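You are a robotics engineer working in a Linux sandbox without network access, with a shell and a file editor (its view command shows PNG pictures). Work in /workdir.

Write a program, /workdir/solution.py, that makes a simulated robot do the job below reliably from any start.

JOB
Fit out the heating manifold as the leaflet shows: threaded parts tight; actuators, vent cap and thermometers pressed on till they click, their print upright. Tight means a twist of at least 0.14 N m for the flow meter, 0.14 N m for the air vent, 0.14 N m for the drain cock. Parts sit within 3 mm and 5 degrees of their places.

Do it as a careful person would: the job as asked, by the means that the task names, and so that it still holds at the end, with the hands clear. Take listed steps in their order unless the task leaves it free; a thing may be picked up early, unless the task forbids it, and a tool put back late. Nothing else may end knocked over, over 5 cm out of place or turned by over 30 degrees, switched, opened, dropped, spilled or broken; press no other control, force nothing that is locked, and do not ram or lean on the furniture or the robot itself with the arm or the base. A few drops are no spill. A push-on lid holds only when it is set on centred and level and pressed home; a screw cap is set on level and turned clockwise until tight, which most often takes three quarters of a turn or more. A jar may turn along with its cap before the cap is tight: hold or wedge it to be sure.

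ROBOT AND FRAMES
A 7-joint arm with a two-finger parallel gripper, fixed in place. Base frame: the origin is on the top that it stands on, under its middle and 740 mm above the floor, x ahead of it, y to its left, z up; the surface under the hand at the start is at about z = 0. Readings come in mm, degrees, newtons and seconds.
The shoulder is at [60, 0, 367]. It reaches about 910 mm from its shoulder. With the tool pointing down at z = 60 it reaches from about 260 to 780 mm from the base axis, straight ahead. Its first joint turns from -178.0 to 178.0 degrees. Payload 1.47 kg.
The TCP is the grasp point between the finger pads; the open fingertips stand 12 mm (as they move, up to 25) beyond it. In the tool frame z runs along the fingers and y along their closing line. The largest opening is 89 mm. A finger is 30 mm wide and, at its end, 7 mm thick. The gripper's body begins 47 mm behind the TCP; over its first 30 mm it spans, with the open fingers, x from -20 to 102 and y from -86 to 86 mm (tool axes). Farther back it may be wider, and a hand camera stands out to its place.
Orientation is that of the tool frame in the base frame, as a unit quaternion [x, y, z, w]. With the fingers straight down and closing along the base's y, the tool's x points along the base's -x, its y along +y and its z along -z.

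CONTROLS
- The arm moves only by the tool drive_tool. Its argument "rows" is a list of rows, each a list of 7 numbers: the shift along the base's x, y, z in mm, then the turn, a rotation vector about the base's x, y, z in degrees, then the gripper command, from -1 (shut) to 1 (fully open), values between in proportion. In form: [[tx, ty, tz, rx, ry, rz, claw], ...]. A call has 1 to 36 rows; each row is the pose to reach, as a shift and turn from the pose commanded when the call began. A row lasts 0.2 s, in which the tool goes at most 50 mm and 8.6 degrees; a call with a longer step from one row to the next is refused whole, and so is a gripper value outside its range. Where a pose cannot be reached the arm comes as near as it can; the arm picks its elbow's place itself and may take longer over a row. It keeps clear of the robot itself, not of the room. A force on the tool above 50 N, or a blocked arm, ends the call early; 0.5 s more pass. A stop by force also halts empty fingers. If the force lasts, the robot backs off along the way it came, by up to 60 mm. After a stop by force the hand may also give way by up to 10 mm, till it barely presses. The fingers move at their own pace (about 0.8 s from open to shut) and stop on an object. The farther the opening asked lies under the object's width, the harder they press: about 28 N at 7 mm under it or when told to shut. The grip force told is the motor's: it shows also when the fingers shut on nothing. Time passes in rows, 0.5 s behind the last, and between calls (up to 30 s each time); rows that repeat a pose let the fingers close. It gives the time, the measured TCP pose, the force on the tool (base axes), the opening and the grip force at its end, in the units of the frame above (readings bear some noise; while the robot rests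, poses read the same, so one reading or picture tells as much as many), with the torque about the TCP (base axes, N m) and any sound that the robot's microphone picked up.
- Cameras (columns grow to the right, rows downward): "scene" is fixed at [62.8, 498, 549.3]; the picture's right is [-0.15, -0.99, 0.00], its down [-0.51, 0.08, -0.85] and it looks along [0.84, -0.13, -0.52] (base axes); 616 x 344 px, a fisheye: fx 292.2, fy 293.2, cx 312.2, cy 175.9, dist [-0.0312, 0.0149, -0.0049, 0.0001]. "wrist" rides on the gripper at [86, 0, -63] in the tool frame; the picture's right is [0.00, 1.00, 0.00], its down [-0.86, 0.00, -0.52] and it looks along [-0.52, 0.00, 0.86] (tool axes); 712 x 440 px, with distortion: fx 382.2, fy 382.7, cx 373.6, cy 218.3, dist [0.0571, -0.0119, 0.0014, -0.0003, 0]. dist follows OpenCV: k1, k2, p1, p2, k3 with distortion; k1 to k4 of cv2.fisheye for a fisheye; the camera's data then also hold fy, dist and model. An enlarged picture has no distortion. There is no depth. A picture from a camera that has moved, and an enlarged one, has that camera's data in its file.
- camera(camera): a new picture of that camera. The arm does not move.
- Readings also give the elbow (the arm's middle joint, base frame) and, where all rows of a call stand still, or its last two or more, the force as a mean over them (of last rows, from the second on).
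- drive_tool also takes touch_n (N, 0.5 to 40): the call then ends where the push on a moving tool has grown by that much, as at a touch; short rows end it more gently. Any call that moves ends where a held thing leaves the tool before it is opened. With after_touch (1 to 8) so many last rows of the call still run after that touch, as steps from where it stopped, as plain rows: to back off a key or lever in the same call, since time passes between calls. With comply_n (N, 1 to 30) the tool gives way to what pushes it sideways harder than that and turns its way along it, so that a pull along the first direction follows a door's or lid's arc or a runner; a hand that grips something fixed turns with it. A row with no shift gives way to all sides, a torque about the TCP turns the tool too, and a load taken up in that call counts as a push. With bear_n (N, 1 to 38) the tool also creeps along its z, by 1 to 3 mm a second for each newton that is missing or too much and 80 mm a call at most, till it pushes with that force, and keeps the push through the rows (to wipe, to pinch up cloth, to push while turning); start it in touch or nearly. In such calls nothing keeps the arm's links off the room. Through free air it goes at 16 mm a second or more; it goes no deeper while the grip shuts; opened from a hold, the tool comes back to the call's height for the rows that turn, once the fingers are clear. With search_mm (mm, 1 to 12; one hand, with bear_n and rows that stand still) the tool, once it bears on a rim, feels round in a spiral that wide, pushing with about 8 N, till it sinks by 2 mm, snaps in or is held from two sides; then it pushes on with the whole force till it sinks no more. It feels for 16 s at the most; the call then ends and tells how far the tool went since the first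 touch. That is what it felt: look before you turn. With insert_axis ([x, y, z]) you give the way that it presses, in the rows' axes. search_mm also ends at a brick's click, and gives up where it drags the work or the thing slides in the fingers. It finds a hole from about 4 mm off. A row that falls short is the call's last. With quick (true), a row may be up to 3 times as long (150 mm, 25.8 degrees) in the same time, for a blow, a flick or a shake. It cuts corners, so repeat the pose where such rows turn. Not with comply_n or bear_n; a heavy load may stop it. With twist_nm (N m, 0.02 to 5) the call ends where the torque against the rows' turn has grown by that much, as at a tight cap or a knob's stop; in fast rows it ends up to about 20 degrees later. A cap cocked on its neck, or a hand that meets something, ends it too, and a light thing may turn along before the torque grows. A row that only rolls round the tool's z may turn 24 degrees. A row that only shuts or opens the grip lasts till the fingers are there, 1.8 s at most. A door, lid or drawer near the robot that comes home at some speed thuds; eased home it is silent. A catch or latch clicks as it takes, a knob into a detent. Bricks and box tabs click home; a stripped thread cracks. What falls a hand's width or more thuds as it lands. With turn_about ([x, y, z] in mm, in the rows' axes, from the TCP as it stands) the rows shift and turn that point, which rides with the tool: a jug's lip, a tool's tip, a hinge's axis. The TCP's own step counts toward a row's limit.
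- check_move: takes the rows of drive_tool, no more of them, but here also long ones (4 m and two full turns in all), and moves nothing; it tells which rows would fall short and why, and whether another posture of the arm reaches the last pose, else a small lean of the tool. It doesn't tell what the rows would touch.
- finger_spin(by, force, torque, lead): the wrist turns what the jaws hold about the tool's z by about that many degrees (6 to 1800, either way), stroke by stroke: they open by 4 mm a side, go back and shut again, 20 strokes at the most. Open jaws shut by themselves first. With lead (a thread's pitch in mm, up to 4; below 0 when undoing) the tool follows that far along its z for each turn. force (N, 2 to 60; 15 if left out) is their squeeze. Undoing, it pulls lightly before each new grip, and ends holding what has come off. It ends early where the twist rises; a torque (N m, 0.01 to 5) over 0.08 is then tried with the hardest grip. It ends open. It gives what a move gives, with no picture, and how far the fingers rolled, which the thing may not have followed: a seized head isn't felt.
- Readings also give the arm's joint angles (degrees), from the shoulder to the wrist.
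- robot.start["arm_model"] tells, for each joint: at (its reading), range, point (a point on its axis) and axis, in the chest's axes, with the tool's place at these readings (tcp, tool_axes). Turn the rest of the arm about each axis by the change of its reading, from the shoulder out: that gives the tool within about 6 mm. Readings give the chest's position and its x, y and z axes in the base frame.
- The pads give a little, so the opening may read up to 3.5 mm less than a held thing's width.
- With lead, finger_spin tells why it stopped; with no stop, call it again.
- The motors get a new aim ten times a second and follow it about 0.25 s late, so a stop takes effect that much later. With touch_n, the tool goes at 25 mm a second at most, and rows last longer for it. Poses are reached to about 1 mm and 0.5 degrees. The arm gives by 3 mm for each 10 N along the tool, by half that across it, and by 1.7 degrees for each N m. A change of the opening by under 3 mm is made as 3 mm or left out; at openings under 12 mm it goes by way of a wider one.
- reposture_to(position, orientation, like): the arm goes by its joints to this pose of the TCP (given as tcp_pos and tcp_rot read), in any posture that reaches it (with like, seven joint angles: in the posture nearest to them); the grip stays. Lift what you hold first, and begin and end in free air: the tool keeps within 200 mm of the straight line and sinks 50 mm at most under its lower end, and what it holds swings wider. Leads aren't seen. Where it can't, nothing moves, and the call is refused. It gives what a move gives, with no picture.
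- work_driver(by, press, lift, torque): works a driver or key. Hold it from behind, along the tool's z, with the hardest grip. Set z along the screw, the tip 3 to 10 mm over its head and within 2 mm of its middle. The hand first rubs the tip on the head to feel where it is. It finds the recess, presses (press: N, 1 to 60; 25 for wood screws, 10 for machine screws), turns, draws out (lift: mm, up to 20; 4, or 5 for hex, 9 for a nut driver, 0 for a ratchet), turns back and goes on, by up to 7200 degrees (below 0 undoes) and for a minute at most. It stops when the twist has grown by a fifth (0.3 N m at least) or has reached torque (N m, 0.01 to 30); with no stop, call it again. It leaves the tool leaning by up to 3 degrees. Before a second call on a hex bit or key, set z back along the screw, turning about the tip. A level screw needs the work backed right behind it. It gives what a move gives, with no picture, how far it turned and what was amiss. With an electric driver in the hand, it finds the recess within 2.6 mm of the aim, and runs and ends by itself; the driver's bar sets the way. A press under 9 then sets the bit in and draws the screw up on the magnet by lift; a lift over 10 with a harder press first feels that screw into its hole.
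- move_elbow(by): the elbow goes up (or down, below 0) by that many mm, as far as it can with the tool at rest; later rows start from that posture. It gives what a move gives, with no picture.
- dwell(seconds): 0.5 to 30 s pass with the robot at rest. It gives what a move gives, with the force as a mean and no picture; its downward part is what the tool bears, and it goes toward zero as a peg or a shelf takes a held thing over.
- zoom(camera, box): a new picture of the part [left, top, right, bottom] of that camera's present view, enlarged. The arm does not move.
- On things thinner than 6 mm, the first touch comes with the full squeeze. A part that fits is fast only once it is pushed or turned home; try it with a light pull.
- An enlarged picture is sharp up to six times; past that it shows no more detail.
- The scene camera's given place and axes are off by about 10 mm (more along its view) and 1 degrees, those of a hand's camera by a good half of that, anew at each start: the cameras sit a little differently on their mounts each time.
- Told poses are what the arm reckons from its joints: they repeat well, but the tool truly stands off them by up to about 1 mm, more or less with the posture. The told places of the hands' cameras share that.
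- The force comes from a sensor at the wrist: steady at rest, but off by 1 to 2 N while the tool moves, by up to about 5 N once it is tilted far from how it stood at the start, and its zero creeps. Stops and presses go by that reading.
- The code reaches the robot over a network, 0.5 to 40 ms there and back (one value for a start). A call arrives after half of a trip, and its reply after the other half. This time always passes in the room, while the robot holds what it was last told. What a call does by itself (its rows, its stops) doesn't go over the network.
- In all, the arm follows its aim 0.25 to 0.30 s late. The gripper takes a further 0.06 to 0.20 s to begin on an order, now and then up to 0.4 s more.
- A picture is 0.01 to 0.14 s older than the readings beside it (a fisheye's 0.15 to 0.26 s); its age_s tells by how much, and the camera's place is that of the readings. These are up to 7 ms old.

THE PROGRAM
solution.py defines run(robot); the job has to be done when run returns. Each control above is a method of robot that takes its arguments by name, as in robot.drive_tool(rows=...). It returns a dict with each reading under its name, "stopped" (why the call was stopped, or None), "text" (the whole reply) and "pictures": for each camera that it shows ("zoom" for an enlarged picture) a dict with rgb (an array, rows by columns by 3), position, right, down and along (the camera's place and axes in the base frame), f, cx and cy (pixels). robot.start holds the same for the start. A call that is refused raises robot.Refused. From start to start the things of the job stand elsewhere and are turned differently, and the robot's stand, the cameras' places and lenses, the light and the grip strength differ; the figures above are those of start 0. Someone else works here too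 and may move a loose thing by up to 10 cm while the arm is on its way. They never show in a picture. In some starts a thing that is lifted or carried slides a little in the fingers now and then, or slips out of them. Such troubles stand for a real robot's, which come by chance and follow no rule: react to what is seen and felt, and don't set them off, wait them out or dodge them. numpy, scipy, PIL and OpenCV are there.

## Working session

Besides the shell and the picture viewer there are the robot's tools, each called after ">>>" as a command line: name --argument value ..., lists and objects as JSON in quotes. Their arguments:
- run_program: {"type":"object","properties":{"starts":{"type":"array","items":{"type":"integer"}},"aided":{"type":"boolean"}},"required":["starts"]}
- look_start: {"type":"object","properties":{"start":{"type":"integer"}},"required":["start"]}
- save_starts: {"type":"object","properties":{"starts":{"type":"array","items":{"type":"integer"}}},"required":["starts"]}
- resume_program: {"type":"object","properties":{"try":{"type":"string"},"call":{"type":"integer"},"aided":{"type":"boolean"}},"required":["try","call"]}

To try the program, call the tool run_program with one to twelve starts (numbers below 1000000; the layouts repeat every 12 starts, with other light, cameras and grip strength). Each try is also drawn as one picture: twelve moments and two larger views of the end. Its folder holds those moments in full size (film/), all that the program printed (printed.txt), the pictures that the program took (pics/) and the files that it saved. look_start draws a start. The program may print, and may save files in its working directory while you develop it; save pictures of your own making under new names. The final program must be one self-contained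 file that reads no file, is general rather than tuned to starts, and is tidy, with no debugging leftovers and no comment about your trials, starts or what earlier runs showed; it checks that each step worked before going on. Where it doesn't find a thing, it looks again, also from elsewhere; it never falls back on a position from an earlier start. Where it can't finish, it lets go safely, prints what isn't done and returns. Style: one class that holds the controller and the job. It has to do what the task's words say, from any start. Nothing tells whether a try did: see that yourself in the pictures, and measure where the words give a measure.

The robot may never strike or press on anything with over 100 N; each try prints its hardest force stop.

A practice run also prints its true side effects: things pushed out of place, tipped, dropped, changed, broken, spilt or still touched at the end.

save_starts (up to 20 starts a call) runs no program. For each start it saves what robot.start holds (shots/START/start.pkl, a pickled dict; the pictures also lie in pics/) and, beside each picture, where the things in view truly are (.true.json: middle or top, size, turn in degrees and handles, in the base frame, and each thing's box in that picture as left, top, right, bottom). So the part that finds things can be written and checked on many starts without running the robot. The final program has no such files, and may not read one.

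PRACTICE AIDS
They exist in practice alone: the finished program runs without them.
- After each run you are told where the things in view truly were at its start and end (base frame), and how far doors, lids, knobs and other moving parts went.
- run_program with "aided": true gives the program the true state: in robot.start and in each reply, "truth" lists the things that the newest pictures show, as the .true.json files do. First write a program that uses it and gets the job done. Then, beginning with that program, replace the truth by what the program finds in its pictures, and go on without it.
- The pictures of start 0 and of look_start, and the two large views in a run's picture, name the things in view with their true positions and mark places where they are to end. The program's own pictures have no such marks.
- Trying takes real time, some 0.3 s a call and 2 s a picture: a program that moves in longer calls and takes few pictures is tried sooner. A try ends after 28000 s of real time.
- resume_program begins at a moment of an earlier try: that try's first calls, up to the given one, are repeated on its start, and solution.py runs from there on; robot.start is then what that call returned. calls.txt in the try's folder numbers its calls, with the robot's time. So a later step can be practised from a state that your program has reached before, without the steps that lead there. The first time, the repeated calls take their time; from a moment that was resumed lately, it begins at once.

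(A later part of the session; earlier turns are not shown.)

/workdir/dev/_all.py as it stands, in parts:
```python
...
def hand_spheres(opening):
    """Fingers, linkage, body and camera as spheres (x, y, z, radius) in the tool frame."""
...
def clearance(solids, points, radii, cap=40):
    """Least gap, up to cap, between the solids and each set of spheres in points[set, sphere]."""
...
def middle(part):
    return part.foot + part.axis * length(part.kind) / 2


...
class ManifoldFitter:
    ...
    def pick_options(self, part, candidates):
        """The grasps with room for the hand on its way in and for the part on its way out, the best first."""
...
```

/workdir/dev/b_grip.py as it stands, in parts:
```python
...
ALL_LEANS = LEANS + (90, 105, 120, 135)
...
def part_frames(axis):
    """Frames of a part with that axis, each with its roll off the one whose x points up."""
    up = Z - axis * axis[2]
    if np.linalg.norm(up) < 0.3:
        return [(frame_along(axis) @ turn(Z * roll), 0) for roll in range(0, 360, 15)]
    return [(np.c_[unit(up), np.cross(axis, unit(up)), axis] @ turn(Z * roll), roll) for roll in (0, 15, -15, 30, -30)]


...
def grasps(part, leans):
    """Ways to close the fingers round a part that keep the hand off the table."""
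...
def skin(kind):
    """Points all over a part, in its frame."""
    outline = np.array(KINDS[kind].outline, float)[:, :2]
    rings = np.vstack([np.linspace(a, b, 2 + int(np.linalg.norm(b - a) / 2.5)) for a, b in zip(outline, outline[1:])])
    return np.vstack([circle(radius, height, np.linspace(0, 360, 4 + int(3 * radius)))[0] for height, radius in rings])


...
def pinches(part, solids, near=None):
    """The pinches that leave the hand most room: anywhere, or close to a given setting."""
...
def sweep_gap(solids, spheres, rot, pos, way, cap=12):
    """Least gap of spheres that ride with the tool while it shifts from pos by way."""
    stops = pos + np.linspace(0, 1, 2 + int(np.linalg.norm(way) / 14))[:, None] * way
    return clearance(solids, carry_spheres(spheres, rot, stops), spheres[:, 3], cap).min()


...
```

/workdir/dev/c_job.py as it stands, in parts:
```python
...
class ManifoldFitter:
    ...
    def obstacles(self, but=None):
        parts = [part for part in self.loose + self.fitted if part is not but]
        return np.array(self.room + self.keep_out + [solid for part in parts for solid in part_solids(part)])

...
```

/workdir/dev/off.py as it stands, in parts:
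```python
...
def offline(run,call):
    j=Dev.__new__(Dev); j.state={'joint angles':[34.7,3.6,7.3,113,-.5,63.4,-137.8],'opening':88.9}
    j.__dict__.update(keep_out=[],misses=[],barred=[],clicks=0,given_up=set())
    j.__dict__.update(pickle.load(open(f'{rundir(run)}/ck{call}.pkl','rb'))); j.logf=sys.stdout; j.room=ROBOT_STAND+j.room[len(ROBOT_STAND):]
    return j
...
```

>>> run_program --starts '[8,4,7,9]' --aided true

```text
start 8: the program ran to its end; ended at 2197 s after 1412 calls; force stops 1, the hardest at 51 N; side effects: none; picture: runs/035_start8/film.png
truly, at the start (base frame, mm): lock ring middle [130.0, 544.0, 7.0], turned 24.0 degrees; valve insert middle [219.0, 133.0, 15.0], turned 157.0 degrees; lock ring middle [180.0, 673.0, 7.0], turned 56.0 degrees; lock ring middle [340.0, 311.0, 7.0], turned -101.0 degrees; valve insert middle [411.0, -145.0, 15.0], turned -16.0 degrees; flow meter middle [340.0, 438.0, 11.0], turned -101.0 degrees; valve actuator middle [350.0, -60.0, 20.0], turned 45.0 degrees; flow meter middle [126.0, 330.0, 11.0], turned -91.0 degrees; valve actuator middle [282.0, -94.0, 20.0], turned -82.0 degrees; flow meter middle [358.0, 215.0, 11.0], turned 134.0 degrees; valve actuator middle [375.0, -230.0, 20.0], turned 93.0 degrees; red thermometer middle [325.0, 120.0, 15.0], turned -154.0 degrees; blue thermometer middle [280.0, -252.0, 15.0], turned 19.0 degrees; air vent middle [66.0, 580.0, 17.0], turned -92.0 degrees; vent cap middle [68.0, 270.0, 7.0], turned -161.0 degrees; drain cock middle [-33.0, 412.0, 14.0], turned 9.0 degrees
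truly, at the end (base frame, mm): lock ring middle [264.0, 150.0, 83.0], turned -8.0 degrees; lock ring middle [264.0, 210.0, 83.0], turned 58.0 degrees; lock ring middle [264.0, 90.0, 83.0], turned -118.0 degrees; flow meter middle [264.0, 90.0, 90.0], turned 56.0 degrees; flow meter middle [264.0, 210.0, 90.0], turned 71.0 degrees; valve actuator middle [168.0, 210.0, 89.0], turned 22.0 degrees; flow meter middle [264.0, 150.0, 90.0], turned 68.0 degrees; valve actuator middle [168.0, 150.0, 89.0], turned -17.0 degrees; red thermometer middle [264.0, 270.0, 73.0], turned -90.0 degrees; blue thermometer middle [168.0, 270.0, 73.0], turned -90.0 degrees; air vent middle [264.0, 30.0, 91.0], turned -54.0 degrees; vent cap middle [264.0, 30.0, 121.0], turned 119.0 degrees; leaflet middle [508.0, 150.0, 133.0], turned -90.0 degrees; meter holder middle [236.0, 485.0, 6.0], turned -90.0 degrees
trouble: the fingers did not get round the drain cock
trouble: the drain cock is not where it was
trouble: the drain cock is not tight
trouble: the air vent is not tight
trouble: the valve insert did not go home
trouble: the valve insert did not go home
17 of 17 parts fitted and checked

start 4: the program ran to its end; ended at 1557 s after 985 calls; force stops 0; side effects: none; picture: runs/035_start4/film.png
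truly, at the start (base frame, mm): lock ring middle [374.0, 563.0, 7.0], turned 87.0 degrees; valve insert middle [215.0, -259.0, 15.0], turned -55.0 degrees; lock ring middle [161.0, 531.0, 7.0], turned -127.0 degrees; valve insert middle [408.0, -6.0, 15.0], turned -171.0 degrees; lock ring middle [285.0, 392.0, 7.0], turned -3.0 degrees; valve insert middle [517.0, -204.0, 15.0], turned 146.0 degrees; valve actuator middle [448.0, -125.0, 20.0], turned 14.0 degrees; flow meter middle [161.0, 618.0, 11.0], turned -92.0 degrees; valve actuator middle [141.0, -255.0, 20.0], turned -123.0 degrees; flow meter middle [383.0, 390.0, 11.0], turned 125.0 degrees; valve actuator middle [348.0, -211.0, 27.0], turned -95.0 degrees; red thermometer middle [376.0, 118.0, 15.0], turned -105.0 degrees; blue thermometer middle [335.0, -6.0, 15.0], turned 6.0 degrees; air vent middle [123.0, 369.0, 17.0], turned 121.0 degrees; vent cap middle [419.0, 668.0, 7.0], turned -50.0 degrees; drain cock middle [385.0, 218.0, 14.0], turned -69.0 degrees
truly, at the end (base frame, mm): lock ring middle [314.0, 201.0, 83.0], turned 72.0 degrees; lock ring middle [314.0, 141.0, 83.0], turned -174.0 degrees; lock ring middle [314.0, 261.0, 83.0], turned 29.0 degrees; flow meter middle [314.0, 200.0, 90.0], turned 56.0 degrees; valve actuator middle [218.0, 140.0, 89.0], turned 120.0 degrees; flow meter middle [314.0, 140.0, 90.0], turned 73.0 degrees; valve actuator middle [218.0, 260.0, 89.0], turned 50.0 degrees; flow meter middle [314.0, 260.0, 90.0], turned 101.0 degrees; valve actuator middle [218.0, 200.0, 89.0], turned -5.0 degrees; red thermometer middle [314.0, 320.0, 73.0], turned -89.0 degrees; blue thermometer middle [218.0, 320.0, 73.0], turned -90.0 degrees; air vent middle [314.0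, 80.0, 91.0], turned -88.0 degrees; vent cap middle [314.0, 80.0, 121.0], turned 144.0 degrees; drain cock middle [218.0, 80.0, 87.0], turned -80.0 degrees; leaflet middle [555.0, 194.0, 133.0], turned -85.0 degrees; meter holder middle [286.0, 535.0, 6.0], turned -90.0 degrees
17 of 17 parts fitted and checked

start 7: the program ran to its end; ended at 1568 s after 1006 calls; force stops 0; side effects: none; picture: runs/035_start7/film.png
truly, at the start (base frame, mm): lock ring middle [349.0, 271.0, 7.0], turned -166.0 degrees; valve insert middle [384.0, -117.0, 15.0], turned 134.0 degrees; lock ring middle [481.0, 516.0, 7.0], turned 6.0 degrees; valve insert middle [250.0, -324.0, 15.0], turned 31.0 degrees; valve insert middle [533.0, -203.0, 15.0], turned 35.0 degrees; flow meter middle [428.0, 336.0, 11.0], turned -100.0 degrees; valve actuator middle [385.0, -52.0, 20.0], turned 57.0 degrees; flow meter middle [453.0, 441.0, 11.0], turned -164.0 degrees; valve actuator middle [403.0, 129.0, 20.0], turned -126.0 degrees; flow meter middle [4.0, 337.0, 11.0], turned 66.0 degrees; red thermometer middle [383.0, -282.0, 15.0], turned -144.0 degrees; blue thermometer middle [407.0, -184.0, 15.0], turned -86.0 degrees; air vent middle [266.0, 316.0, 17.0], turned -128.0 degrees; vent cap middle [157.0, 571.0, 7.0], turned -9.0 degrees; drain cock middle [163.0, 480.0, 14.0], turned 148.0 degrees; meter holder middle [286.0, 435.0, 6.0], turned -90.0 degrees
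truly, at the end (base frame, mm): lock ring middle [314.0, 100.0, 83.0], turned -116.0 degrees; lock ring middle [314.0, 161.0, 83.0], turned -10.0 degrees; lock ring middle [314.0, 40.0, 83.0], turned 75.0 degrees; flow meter middle [314.0, 100.0, 90.0], turned 75.0 degrees; valve actuator middle [218.0, 40.0, 89.0], turned 90.0 degrees; flow meter middle [314.0, 40.0, 90.0], turned 11.0 degrees; valve actuator middle [218.0, 100.0, 89.0], turned 106.0 degrees; flow meter middle [314.0, 160.0, 90.0], turned 71.0 degrees; valve actuator middle [218.0, 160.0, 89.0], turned 120.0 degrees; red thermometer middle [314.0, 220.0, 73.0], turned -90.0 degrees; blue thermometer middle [218.0, 220.0, 73.0], turned -90.0 degrees; air vent middle [314.0, -20.0, 91.0], turned 124.0 degrees; vent cap middle [314.0, -20.0, 121.0], turned -94.0 degrees; drain cock middle [218.0, -20.0, 87.0], turned -8.0 degrees; meter holder middle [286.0, 435.0, 6.0], turned -90.0 degrees; leaflet middle [558.0, 59.0, 133.0], turned -91.0 degrees
trouble: a move was stopped: the held thing left the tool; the commanded pose is now the measured one
trouble: the fingers did not get round the vent cap
trouble: the vent cap is not where it was
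17 of 17 parts fitted and checked

start 9: the program ran to its end; ended at 1684 s after 1033 calls; force stops 0; side effects: none; picture: runs/035_start9/film.png
truly, at the start (base frame, mm): lock ring middle [283.0, 683.0, 7.0], turned 89.0 degrees; valve insert middle [349.0, 237.0, 15.0], turned -59.0 degrees; valve insert middle [412.0, -74.0, 15.0], turned 61.0 degrees; lock ring middle [12.0, 463.0, 7.0], turned 40.0 degrees; valve insert middle [14.0, -155.0, 15.0], turned -60.0 degrees; flow meter middle [8.0, 407.0, 11.0], turned 7.0 degrees; valve actuator middle [307.0, -242.0, 20.0], turned 120.0 degrees; flow meter middle [173.0, 671.0, 11.0], turned 23.0 degrees; valve actuator middle [395.0, -135.0, 20.0], turned -168.0 degrees; flow meter middle [407.0, 375.0, 11.0], turned 88.0 degrees; valve actuator middle [212.0, -268.0, 20.0], turned -146.0 degrees; red thermometer middle [334.0, -14.0, 15.0], turned 149.0 degrees; blue thermometer middle [318.0, -119.0, 15.0], turned -37.0 degrees; air vent middle [422.0, 466.0, 17.0], turned 94.0 degrees; vent cap middle [283.0, 727.0, 7.0], turned -33.0 degrees; drain cock middle [38.0, 544.0, 14.0], turned 131.0 degrees
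truly, at the end (base frame, mm): lock ring middle [314.0, 201.0, 83.0], turned -66.0 degrees; lock ring middle [314.0, 260.0, 83.0], turned -117.0 degrees; lock ring middle [314.0, 140.0, 83.0], turned -21.0 degrees; flow meter middle [314.0, 140.0, 90.0], turned -85.0 degrees; valve actuator middle [307.0, -242.0, 20.0], turned 120.0 degrees; flow meter middle [314.0, 260.0, 90.0], turned 115.0 degrees; valve actuator middle [218.0, 140.0, 89.0], turned 87.0 degrees; flow meter middle [314.0, 200.0, 90.0], turned 14.0 degrees; valve actuator middle [218.0, 200.0, 89.0], turned 133.0 degrees; red thermometer middle [314.0, 320.0, 73.0], turned -90.0 degrees; blue thermometer middle [218.0, 320.0, 74.0], turned -89.0 degrees; air vent middle [314.0, 80.0, 91.0], turned -115.0 degrees; vent cap middle [314.0, 80.0, 121.0], turned 137.0 degrees; drain cock middle [218.0, 80.0, 87.0], turned 52.0 degrees; meter holder middle [286.0, 535.0, 6.0], turned -90.0 degrees; leaflet middle [542.0, 98.0, 133.0], turned -89.0 degrees
trouble: the valve insert slipped out of the fingers
trouble: the hand cannot get at the actuator
not done: actuator at port 8: the hand cannot get at the actuator
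16 of 17 parts fitted and checked
```

```bash
cd /workdir; ./tr 035_start8 7 190; echo ======; ./tr 035_start9 6 190; echo =====; ./tr 035_start7 6 190
```

```text
 TRUE {centre: [-33 412 14] yaw: 9 tilt: 87 foot_top_z: [-2 30]}
 SEEN (array([-34.1 411.7 13.5]) np.float64(0.48))
445 t=822 drive {n: 2 [9.6 -19.3 -15 14.7 2.4 -1.4 -0.1]} p [-91.8 402.1 77.5] F [-0.1 0.2 -0.9] w 40.5
446 t=825 drive {touch_n: 5 n: 12 [28.8 5.1 -47 -0.1 0 0.1 -0.1]} p [-63.1 407.6 30.5] F [-0.4 0.2 -0.7] w 40.5
447 t=826 drive {n: 1 [0 0 0 0 0 0 -1]} p [-63.3 407.3 31. ] F [0 0.1 -0.9] w 0.0
448 t=828 drive {n: 1 [0 0 0 0 0 0 -0.1]} p [-63.3 407.3 31. ] F [0 0 -1] w 39.9
449 t=829 drive {n: 5 [-36.7 -5.7 59.4 0 0 0 -0.1]} p [-99.7 401.5 90.4] F [0 0.1 -1.5] w 39.9
TROUBLE the fingers did not get round the drain cock
--
451 t=833 drive {touch_n: 20 n: 9 [-23.5 -3.5 38.2 0 0 0 -0.1]} p [-123. 397.9 128.7] F [-0.2 0.1 -1.2] w 39.9
CHECK 451 drain cock 5
TAKE drain cock [-34.1 411.7 13.5] [-9.9 -1.5 0.5] lean 45 0 cost 11
452 t=834 drive {n: 1 [0 0 0 0 0 0 -0.1]} p [-123.5 397.9 128.7] F [-0.4 0 -1.1] w 39.9
453 t=835 repos [ 89 48 45 113 -67 82 165] p [-111.1 399.9 81.5] F [0 0.3 -1] w 39.9
 TRUE {centre: [12 369 14] yaw: 112 tilt: 87 foot_top_z: [-8 35]}
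 SEEN None
TROUBLE the drain cock is not where it was
--
508 t=909 drive {n: 1 [0 0 0 0 0 -1 -1]} p [178.6 37.6 123.6] F [-0.7 -0.6 -0.7] w 28.8
509 t=910 drive {n: 1 [0 0 0 0 0 -1 -1]} p [178.7 37.4 123.5] F [-1.2 -0.5 -0.5] w 28.8
510 t=911 drive {n: 1 [0 0 0 0 0 -1 -1]} p [178.6 37.3 123.5] F [-1.1 -0.4 -0.3] w 28.8
511 t=911 drive {n: 1 [0 0 0 0 0 -1 -1]} p [178.7 37.1 123.5] F [-0.7 -0.7 -0.5] w 28.8
512 t=912 drive {n: 1 [0 0 0 0 0 0.5 -1]} p [178.7 37.2 123.5] F [-0.9 -0.3 -0.5] w 28.8
513 t=913 drive {n: 1 [0 0 0 0 0 0 -0.1]} p [178.6 37.2 123.5] F [-0.8 -0.3 -0.7] w 40.5
514 t=914 drive {n: 4 [0 0 50 0 0 0 -0.1]} p [178.1 37.2 174. ] F [-0.9 -0.4 -1] w 40.5
TROUBLE the drain cock is not tight
--
854 t=1531 drive {n: 1 [0 0 0 0 0 -1 -1]} p [262.6 30.7 122.3] F [6 -24.9 1.4] w 34.8
855 t=1532 drive {n: 1 [0 0 0 0 0 -1 -1]} p [262.6 30.8 122.2] F [5.7 -24.6 0.9] w 34.8
856 t=1533 drive {n: 1 [0 0 0 0 0 -1 -1]} p [262.5 30.8 122.2] F [6.5 -25.9 2.4] w 34.8
857 t=1533 drive {n: 1 [0 0 0 0 0 -1 -1]} p [262.5 30.8 122.2] F [6.6 -26.9 0.3] w 34.8
858 t=1534 drive {n: 1 [0 0 0 0 0 0.5 -1]} p [262.5 30.8 122.2] F [3.4 -26.7 3.2] w 34.8
859 t=1536 drive {n: 1 [0 0 0 0 0 0 0]} p [262.6 30.5 122.2] F [-0.8 -0.5 -0.9] w 46.8
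860 t=1537 drive {n: 4 [0 0 50 0 0 0 0]} p [261.6 39.7 171.4] F [-0.8 -0.5 -0.7] w 46.8
TROUBLE the air vent is not tight
--
976 t=1687 drive {n: 1 [-0.2 -0.3 -0.7 0 0 0 -0.8]} p [168.9 92.1 119.5] F [-2.7 -3.4 31.2] w 7.2
977 t=1688 drive {n: 1 [-0.2 -0.3 -0.7 0 0 0 -0.8]} p [168.8 91.9 119.2] F [-3.1 -3.9 36] w 7.2
978 t=1688 drive {n: 1 [-0.3 -0.4 -0.7 0 0 0 -0.8]} p [168.7 91.8 119.3] F [-3.3 -3.7 36.2] w 7.2
979 t=1689 drive {n: 1 [-0.3 -0.3 -0.7 0 0 0 -0.8]} p [168.6 91.7 119. ] F [-3.5 -3.8 35.9] w 7.2
980 t=1690 drive {n: 1 [-0.3 -0.3 -0.7 0 0 0 -0.8]} p [168.5 91.4 118.6] F [-1.8 -4.9 39.4] w 7.2
981 t=1690 drive {n: 1 [2.4 2.6 14.4 0 0 0 -0.8]} p [167.5 90.8 122.1] F [-0.8 -0.1 -0.6] w 7.2
982 t=1691 drive {n: 2 [0 0 50 0 0 0 -0.8]} p [168.3 90.8 172.5] F [-0.6 -0.1 -0.7] w 7.2
TROUBLE the valve insert did not go home
--
1065 t=1781 drive {n: 1 [-0.2 -0.4 -0.7 0 0 0 -0.8]} p [168.4 145.1 117.1] F [-2.2 -6.6 35.8] w 7.2
1066 t=1782 drive {n: 1 [-0.2 -0.6 -0.7 0 0 0 -0.8]} p [168.4 144.9 116.9] F [-3 -4.5 34.7] w 7.2
1067 t=1783 drive {n: 1 [-0.2 -0.4 -0.7 0 0 0 -0.8]} p [168.8 144.7 116.7] F [-2.9 -6.1 38.8] w 7.2
1068 t=1784 drive {n: 1 [-0.2 -0.5 -0.7 0 0 0 -0.8]} p [168.9 144.5 116.4] F [-4 -4.2 37.9] w 7.2
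1069 t=1784 drive {n: 1 [-0.4 -0.3 -0.7 0 0 0 -0.8]} p [168.6 144.4 116.2] F [-1.7 -6.5 41.6] w 7.2
1070 t=1785 drive {n: 1 [2.6 5.5 14.8 0 0 0 -0.8]} p [167.2 143.4 118.4] F [-0.3 -0.3 -0.6] w 7.2
1071 t=1786 drive {n: 2 [0 0 50 0 0 0 -0.8]} p [168.2 143.3 167.8] F [-0.5 -0.3 -0.9] w 7.2
TROUBLE the valve insert did not go home
======
 SEEN (array([ 14.2 -153.2 14.5]) np.float64(0.47))
614 t=1177 drive {n: 1 [4 7.5 -12.5 0.1 0.1 0.1 -0.2]} p [ 5.6 -188.3 86.2] F [0.9 0.2 -0.5] w 34.0
615 t=1180 drive {touch_n: 5 n: 12 [6.3 26.9 -48.4 0.2 0.1 0.1 -0.2]} p [ 11.6 -161.5 37.9] F [1.1 0.5 -0.9] w 34.0
616 t=1182 drive {n: 1 [0 0 0 0 0 0 -1]} p [ 11.8 -161.3 37.7] F [1 0.6 -0.6] w 22.0
617 t=1182 drive {n: 1 [0 0 2 0 0 0 -1]} p [ 11.6 -161.4 39.7] F [0.7 0.3 -1.3] w 22.0
618 t=1184 drive {n: 5 [-9.1 -33.8 60.6 0 0 0 -1]} p [ 2.4 -195.4 101.2] F [1 0.5 -0.8] w 0.0 stopped in row 5: the held thing left the tool; the commanded pose is now the measured one
TROUBLE the valve insert slipped out of the fingers
--
909 t=1540 repos [ 84 -3 3 123 1 60 -3] p [ 74.5 449.2 311.3] F [-0.1 0.4 -0.5] w 48.4
910 t=1543 repos [ 29 -6 3 125 -9 69 65] p [418. 184.3 316.7] F [-0.7 0.1 0.1] w 48.4
911 t=1546 repos [-25 -10 1 127 -20 79 133] p [ 353.6 -213.6 333.6] F [-0.8 0.3 0.4] w 48.4
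912 t=1548 repos [-25 15 -2 139 -29 44 147] p [ 353. -215.1 114. ] F [-0.7 0.2 0.3] w 48.4
 TRUE {centre: [74 450 15] yaw: 74 tilt: 0 foot_top_z: [0 29]}
 SEEN (array([ 306.3 -240.8 20. ]) np.float64(0.52))
TROUBLE the hand cannot get at the actuator
=====
475 t=892 drive {touch_n: 5 n: 12 [-0.5 21.3 -51 -0.2 -0.2 0.2 0]} p [ 71.5 419.2 33.1] F [1.1 -0.7 0.7] w 44.8
476 t=893 drive {n: 1 [0 0 0 0 0 0 -1]} p [ 71.5 419.1 33.2] F [1 -0.5 0.9] w 34.4
477 t=894 drive {n: 1 [0 0 2 0 0 0 -1]} p [ 71.8 419. 34.1] F [1.2 -0.9 0] w 34.4
478 t=896 drive {n: 5 [0 0 70 0 0 0 -1]} p [ 71.6 419. 105. ] F [0.9 -0.4 -0.2] w 34.4
CHECK 478 set_in
479 t=898 repos [ 84 -12 4 151 3 16 -3] p [ 74.9 443.7 261.6] F [0.3 0.7 3.8] w 0.0 the held thing left the tool; the commanded pose is now the measured one heard: thud stopped: the held thi
TROUBLE a move was stopped: the held thing left the tool; the commanded pose is now the measured one
--
 SEEN (array([157.4 570.2 7. ]) np.float64(0.7))
569 t=1079 drive {n: 1 [-1.8 -0.4 -13.9 -0.1 0.1 0 -0.4]} p [155.5 570.9 85.4] F [0.6 0.2 0.2] w 26.8
570 t=1082 drive {touch_n: 5 n: 12 [1.9 -0.7 -56.8 -0.1 0.1 0 -0.4]} p [158.3 570.2 28. ] F [0.6 0.2 0.6] w 26.8
571 t=1083 drive {n: 1 [0 0 0 0 0 0 -1]} p [158.3 570.2 27.9] F [0.6 0 0.5] w 0.0
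572 t=1084 drive {n: 1 [0 0 0 0 0 0 -0.4]} p [158.3 570.2 27.9] F [0.7 0 0.5] w 26.8
573 t=1086 drive {n: 5 [0 0 70 0 0 0 -0.4]} p [158.2 570. 98.1] F [0.8 0 0.5] w 26.8
TROUBLE the fingers did not get round the vent cap
--
CHECK 574 vent cap 0
TAKE vent cap [157.4 570.2 7. ] [ 0. 0. 10.] lean 0 0 cost 8
575 t=1088 drive {n: 1 [0 0 0 0 0 0 -0.4]} p [158.1 570.4 97.9] F [1 0.1 0.3] w 26.8
576 t=1089 repos [ 80 39 0 102 0 39 6] p [157.1 570.1 99.2] F [0.9 0.2 0.2] w 26.8
 TRUE {centre: [206 552 7] yaw: -8 tilt: 0 foot_top_z: [0 14]}
 SEEN None
TROUBLE the vent cap is not where it was
```

View /workdir/runs/035_start9/film.png

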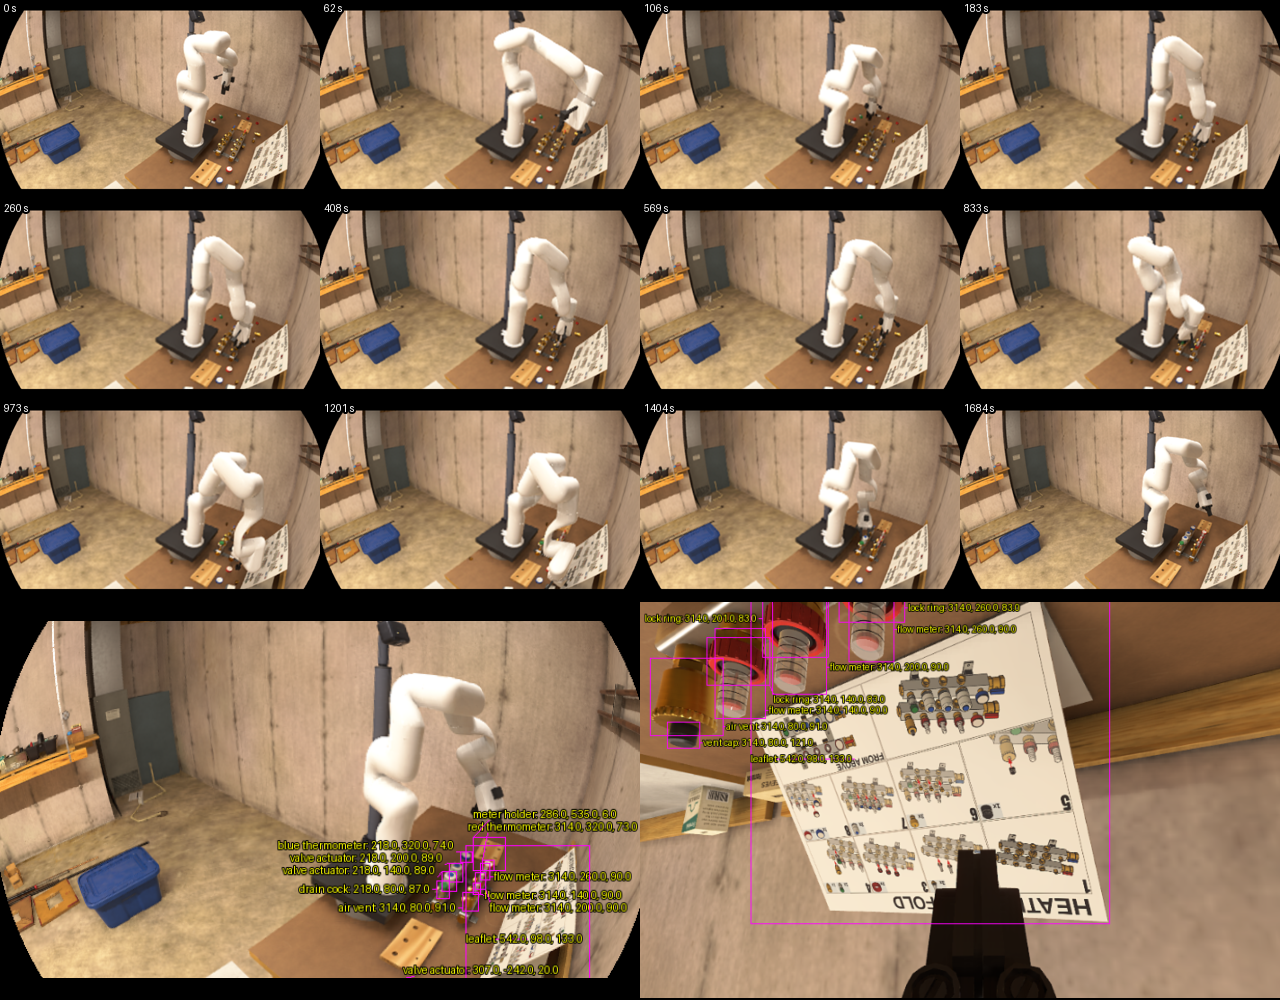

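```bash
cd /workdir; ./lg 035_start9 0 99999 | grep -n "CHECK\|TAKE\|TROUBLE\|LOOSE\|RECOVER" | cut -c1-200 | tail -42; cat dev/off.py
```

```text
357:CHECK 358 set_in
377:CHECK 378 lock ring 3
378:TAKE lock ring [387. 658.3 7. ] [ 0. 0. 10.] lean 15 1 cost 12
389:CHECK 388 set_in
411:CHECK 410 drain cock 5
412:TAKE drain cock [ 38.5 545.5 13.5] [ 6.1 -7.9 0.5] lean 45 0 cost 11
424:CHECK 421 set_in
497:CHECK 494 air vent 0
498:TAKE air vent [421.5 466.9 16.9] [10. -0.9 0.3] lean 65 0 cost 10
509:CHECK 504 set_in
580:CHECK 576 vent cap 0
581:TAKE vent cap [281.3 726.2 7. ] [ 0. 0. 10.] lean 15 1 cost 22
592:CHECK 586 set_in
614:CHECK 608 valve insert 6
615:TAKE valve insert [ 12.2 -154.2 14.5] [ 0. 0. 10.] lean 30 0 cost 4
626:TROUBLE the valve insert slipped out of the fingers
627:RECOVER
631:CHECK 621 valve insert 6
632:TAKE valve insert [412.1 -76.5 14.5] [ 0. 0. 10.] lean 30 0 cost 4
644:CHECK 632 set_in
682:CHECK 670 valve insert 7
683:TAKE valve insert [136.2 448.4 14.5] [ 0. 0. 10.] lean 15 0 cost 5
695:CHECK 681 set_in
744:CHECK 730 valve insert 8
745:TAKE valve insert [ -98.4 -218.4 10.4] [ 9.5 -1.2 2.8] lean 30 0 cost 24
760:CHECK 744 set_in
809:CHECK 792 actuator 6
810:TAKE actuator [ 394.3 -133.7 20. ] [9.8 1.9 0. ] lean 55 0 cost 56
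824:CHECK 805 set_in
849:CHECK 830 actuator 7
850:TAKE actuator [ 211.5 -267.3 20. ] [8.2 5.7 0. ] lean 55 0 cost 71
863:CHECK 842 set_in
913:CHECK 890 actuator 8
914:TAKE blue thermometer [ 317.1 -117.8 14.5] [ 0. 0. 10.] lean 0 0 cost 0
939:TROUBLE the hand cannot get at the actuator
940:RECOVER
942:CHECK 914 blue thermometer 9
943:TAKE blue thermometer [ 74.1 448.7 14.5] [ 0. 0. 10.] lean 0 0 cost 0
956:CHECK 926 set_in
999:CHECK 970 red thermometer 4
1000:TAKE red thermometer [332.4 -13. 14.5] [ 0. 0. 10.] lean 0 0 cost 0
1012:CHECK 981 set_in
import sys,os; sys.path.insert(0,'/workdir/dev'); from tile import tile
_src=''.join(open(f'/workdir/dev/{f}.py').read() for f in ('a_geo','b_vis','b_grip','c_job','d_job','z_dev')); open('/workdir/dev/_all.py','w').write(_src)
exec(compile(_src,'/workdir/dev/_all.py','exec'))
import glob
def rundir(p): return sorted(glob.glob('/workdir/runs/'+p+'*'))[-1]
def offline(run,call):
    j=Dev.__new__(Dev); j.state={'joint angles':[34.7,3.6,7.3,113,-.5,63.4,-137.8],'opening':88.9}
    j.__dict__.update(keep_out=[],misses=[],barred=[],clicks=0,given_up=set())
    j.__dict__.update(pickle.load(open(f'{rundir(run)}/ck{call}.pkl','rb'))); j.logf=sys.stdout; j.room=ROBOT_STAND+j.room[len(ROBOT_STAND):]
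    return j
def shot(run,i):
    d=pickle.load(open(f'{rundir(run)}/s{i:03}.pkl','rb')); v=Record(**d); v.rgb=cv2.imread(f'{rundir(run)}/s{i:03}.png')[:,:,::-1].copy()
    v.valid=np.ones(v.rgb.shape[:2],bool); v.valid[[0,-1]]=v.valid[:,[0,-1]]=False
    return develop(v,d['T'])
```

```bash
cd /workdir; ./lg 035_start8 0 99999 | grep -n "CHECK\|TAKE\|TROUBLE\|RECOVER\|REFUSED\|SHORT" | cut -c1-130 | head -70; grep -n "over 50\|hardest at 51" runs/035_start8/log.txt | head -3 | cut -c1-400
```

```text
13:CHECK 23 make_room
15:TAKE valve insert [218.6 134.3 14.5] [ 0. 0. 10.] lean None None cost 51
29:36 reposture_to {} REFUSED it found no way there; nothing moved [-38.8 15.2 10.8 151.2 82.6 -22.6 -29.9] [-62. 19.6 -40.8 150.8
38:CHECK 44 flow meter 1
39:TAKE flow meter [339.1 441.1 10.5] [-1.5 -9.8 -1. ] lean 65 0 cost 21
52:CHECK 56 set_in
126:CHECK 131 flow meter 2
127:TAKE flow meter [358.3 216.9 10.5] [-6.8 7.2 -1. ] lean 75 0 cost 47
137:CHECK 140 set_in
209:CHECK 213 flow meter 3
210:TAKE flow meter [125.3 331. 10.5] [ 0. -9.9 -1. ] lean 105 0 cost 73
227:TAKE flow meter [ 85. 430.7 10.5] [-0.6 -9.9 -1. ] lean 65 0 cost 21
238:CHECK 239 set_in
321:CHECK 323 lock ring 1
322:TAKE lock ring [340.3 313.9 7. ] [ 0. 0. 10.] lean 0 0 cost 0
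332:CHECK 332 set_in
355:CHECK 355 lock ring 2
356:TAKE lock ring [128.3 545.9 7. ] [ 0. 0. 10.] lean 0 0 cost 0
367:CHECK 365 set_in
408:CHECK 406 lock ring 3
409:TAKE lock ring [178.7 676.5 7. ] [ 0. 0. 10.] lean 0 0 cost 0
420:CHECK 416 set_in
443:CHECK 439 drain cock 5
444:TAKE drain cock [-32.8 412.5 13.5] [-9.9 -1.6 0.5] lean 55 0 cost 33
455:TROUBLE the fingers did not get round the drain cock
456:RECOVER
459:CHECK 451 drain cock 5
460:TAKE drain cock [-34.1 411.7 13.5] [-9.9 -1.5 0.5] lean 45 0 cost 11
465:TROUBLE the drain cock is not where it was
466:RECOVER
468:CHECK 455 drain cock 5
469:TAKE drain cock [ 10.7 368. 13.5] [-9.1 -4.1 0.5] lean 55 0 cost 33
479:CHECK 464 set_in
529:TROUBLE the drain cock is not tight
530:RECOVER
532:CHECK 515 drain cock 5
770:CHECK 755 air vent 0
771:TAKE air vent [ 64.8 579.4 16.9] [ 0.4 10. 0.3] lean 75 1 cost 11
782:CHECK 765 set_in
877:TROUBLE the air vent is not tight
878:RECOVER
881:CHECK 862 air vent 0
910:CHECK 893 vent cap 0
911:TAKE vent cap [ 67.9 269.1 7. ] [ 0. 0. 10.] lean 15 0 cost 22
923:CHECK 904 set_in
951:CHECK 932 valve insert 6
952:TAKE valve insert [ 412.3 -143.5 14.5] [ 0. 0. 10.] lean 15 1 cost 5
964:CHECK 943 set_in
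1003:TROUBLE the valve insert did not go home
1004:RECOVER
1006:CHECK 983 valve insert 6
1036:CHECK 1014 valve insert 7
1037:TAKE valve insert [ 172. -309. 14.5] [ 0. 0. 10.] lean 15 1 cost 5
1049:CHECK 1025 set_in
1051:1026 reposture_to {} REFUSED it found no way there; nothing moved [-73.8 2.5 21.1 138.6 -71.9 -3.1 33.6] [ -16.4 -0. -2.5 129
1096:TROUBLE the valve insert did not go home
1097:RECOVER
1099:CHECK 1072 valve insert 7
1131:CHECK 1105 valve insert 8
1132:TAKE valve insert [ -62.4 -319.8 14.5] [ 0. 0. 10.] lean 15 1 cost 5
1144:CHECK 1116 set_in
1193:CHECK 1165 actuator 6
1194:TAKE actuator [352.6 -62.2 20. ] [-7.1 -7.1 0. ] lean 30 0 cost 44
1205:CHECK 1175 set_in
1234:CHECK 1204 actuator 7
1235:TAKE actuator [ 372.8 -230.2 20. ] [ 0.1 -10. 0. ] lean 45 1 cost 59
1248:CHECK 1216 set_in
1276:CHECK 1244 actuator 8
1277:TAKE actuator [282.5 -93.5 20. ] [-1.3 9.9 0. ] lean 105 1 cost 25
1297:TAKE actuator [ 417.2 -198.1 20. ] [-3.6 9.3 0. ] lean 55 1 cost 8
```

```bash
cd /workdir; export OMP_NUM_THREADS=1; cat > dev/t.py <<'E'
exec(open('/workdir/dev/off.py').read())
j=offline('035_start9',914)
print([(p.kind,middle(p).round(),p.tilt,(p.axis*10).round(1)) for p in j.loose])
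print('room',[s[:3].round() for s in j.room[-3:]], j.manifold)
p=[p for p in j.loose if p.kind=='actuator'][0]
sol=j.obstacles(p)
G=list(grasps(p,ALL_LEANS)); print(len(G))
for g in G:
    gap=sweep_gap(sol,hand_spheres(g.hold.width+6),g.rot,g.pos,g.back)
    if gap>-4: print(g.hold.lean,g.hold.flip,round(g.cost),round(gap,1))
print([ (g.setting.round(),round(g.cost)) for g in pinches(p,sol)])
print(len(j.pick_options(p,pinches(p,sol))))
pts=p.foot+skin(p.kind)@part_frames(p.axis)[0][0].T
print('gap of part',clearance(sol,pts[None],np.zeros(len(pts))))
E
python3 dev/t.py; ls runs/035_start9/s*.png | wc -l; grep -n "shot" runs/035_start9/log.txt | awk '$1>0' | grep "^9[0-9][0-9]:" | head; grep -c . runs/035_start8/log.txt; grep -n "stopped in row\|stopped:" runs/035_start8/log.txt | grep -v "changed by as much" | cut -c1-300 | head
```

```text
[('red thermometer', array([332., -13.,  14.]), 0, array([ 0.,  0., 10.])), ('blue thermometer', array([ 74., 449.,  14.]), 0, array([ 0.,  0., 10.])), ('actuator', array([ 306., -241.,   20.]), 90, array([ 5. , -8.6,  0. ]))]
room [array([ 324., -304.,    8.]), array([ 226., -103.,    8.]), array([284., 533.,   8.])] [265.2 199.5   0.3]
77
90 0 14 -3.4
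90 1 14 -3.4
105 0 16 -1.7
105 1 16 -1.7
120 0 18 -1.2
120 0 31 -1.5
120 0 63 -3.7
120 0 63 -1.3
120 1 18 -1.2
120 1 31 -1.5
120 1 63 -3.7
120 1 63 -1.3
135 1 20 -1.6
135 1 36 -2.0
135 1 36 0.3
135 1 73 -2.2
135 1 73 0.6
[(array([-1., 15.,  4., -2.]), 12), (array([174., -22.,  -9.,  -2.]), 15), (array([120.,  21.,   7.,  -3.]), 11), (array([300., -21.,  -7.,  -4.]), 11), (array([209.,  17.,   1.,  -4.]), 4), (array([ 31., -23.,  -6.,  -4.]), 7), (array([209., -20.,  -5.,  -4.]), 7), (array([31., 16.,  2., -4.]), 4), (array([120., -26.,  -0.,  -2.]), 1), (array([300.,  23.,  -4.,  -1.]), 4), (array([211.,  -1.,  -0.,  -4.]), 2), (array([31., -1., -0., -4.]), 2)]
0
gap of part [-8.]
64
906:836 shot 50
927:854 shot 51
970:894 shot 52
981:905 shot 53
991:913 shot 54
1505
125:115 t=259 drive {'twist_nm': 0.168, 'n': 30, 'last': [-0.0, -0.0, -0.5, -0.0, -0.0, -120.0, -1.0]} p [265.   90.7 103.8] F [-0.3, -0.4, 1.0] T [-0.08, 0.0, -0.06] w 20.7 g 28.1 | stopped in row 11: the torque grew by the amount asked; the commanded pose is now the measured one 
211:198 t=436 drive {'twist_nm': 0.168, 'n': 30, 'last': [-0.0, -0.0, -0.5, -0.0, -0.0, -120.0, -1.0]} p [263.2 151.  103.1] F [-0.7, -0.7, -0.1] T [-0.05, -0.09, -0.01] w 20.7 g 28.2 | stopped in row 15: the torque grew by the amount asked; the commanded pose is now the measured one 
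329:310 t=668 drive {'twist_nm': 0.168, 'n': 30, 'last': [-0.0, -0.0, -0.0, -0.0, -0.0, -120.0, -1.0]} p [263.2 210.6 103.3] F [-0.4, -0.8, -0.5] T [0.01, -0.06, -0.05] w 20.7 g 27.0 | stopped in row 3: the torque grew by the amount asked; the commanded pose is now the measured one 
431:405 t=772 drive {'n': 1, 'last': [4.5, 3.7, 14.5, 0.0, 0.0, 0.0, -0.6]} p [263.8 151.1 115.7] F [-0.6, 0.1, -0.5] T [0.02, -0.09, 0.0] w 19.2 g 0.6 | stopped in row 1: the held thing left the tool; the commanded pose is now the measured one 
539:494 t=897 drive {'twist_nm': 0.168, 'n': 15, 'last': [-0.0, -0.0, -0.2, -0.0, -0.0, -60.0, -1.0]} p [181.1  28.  123.7] F [-0.9, -1.5, -0.7] T [0.06, 0.02, -0.01] w 28.8 g 27.6 | stopped in row 15: the torque grew by the amount asked; the commanded pose is now the measured one 
730:684 t=1196 drive {'n': 1, 'last': [0.0, 0.0, 0.0, 0.0, 0.0, 0.0, -1.0]} p [180.6  33.9 119.2] F [-0.8, -3.4, -0.4] T [-0.08, -0.09, 0.08] w 28.5 g 28.2 | stopped in row 1: the force on the tool passed its limit at 51 N (the readings are from after the stop); the commanded pose is now the measure
783:737 t=1281 drive {'twist_nm': 0.168, 'n': 8, 'last': [-0.0, -0.0, -0.0, -0.0, -0.0, -30.0, -1.0]} p [180.9  34.  119.1] F [-1.4, -2.7, -0.3] T [0.07, -0.06, -0.01] w 28.5 g 27.5 | stopped in row 2: the torque grew by the amount asked; the commanded pose is now the measured one 
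924:874 t=1562 drive {'twist_nm': 0.168, 'n': 30, 'last': [-0.0, -0.0, -0.5, -0.0, -0.0, -120.0, -1.0]} p [264.2  31.  121.7] F [-1.5, -1.6, 0.0] T [0.14, -0.12, -0.08] w 34.5 g 27.8 | stopped in row 30: the torque grew by the amount asked; the commanded pose is now the measured one 
```

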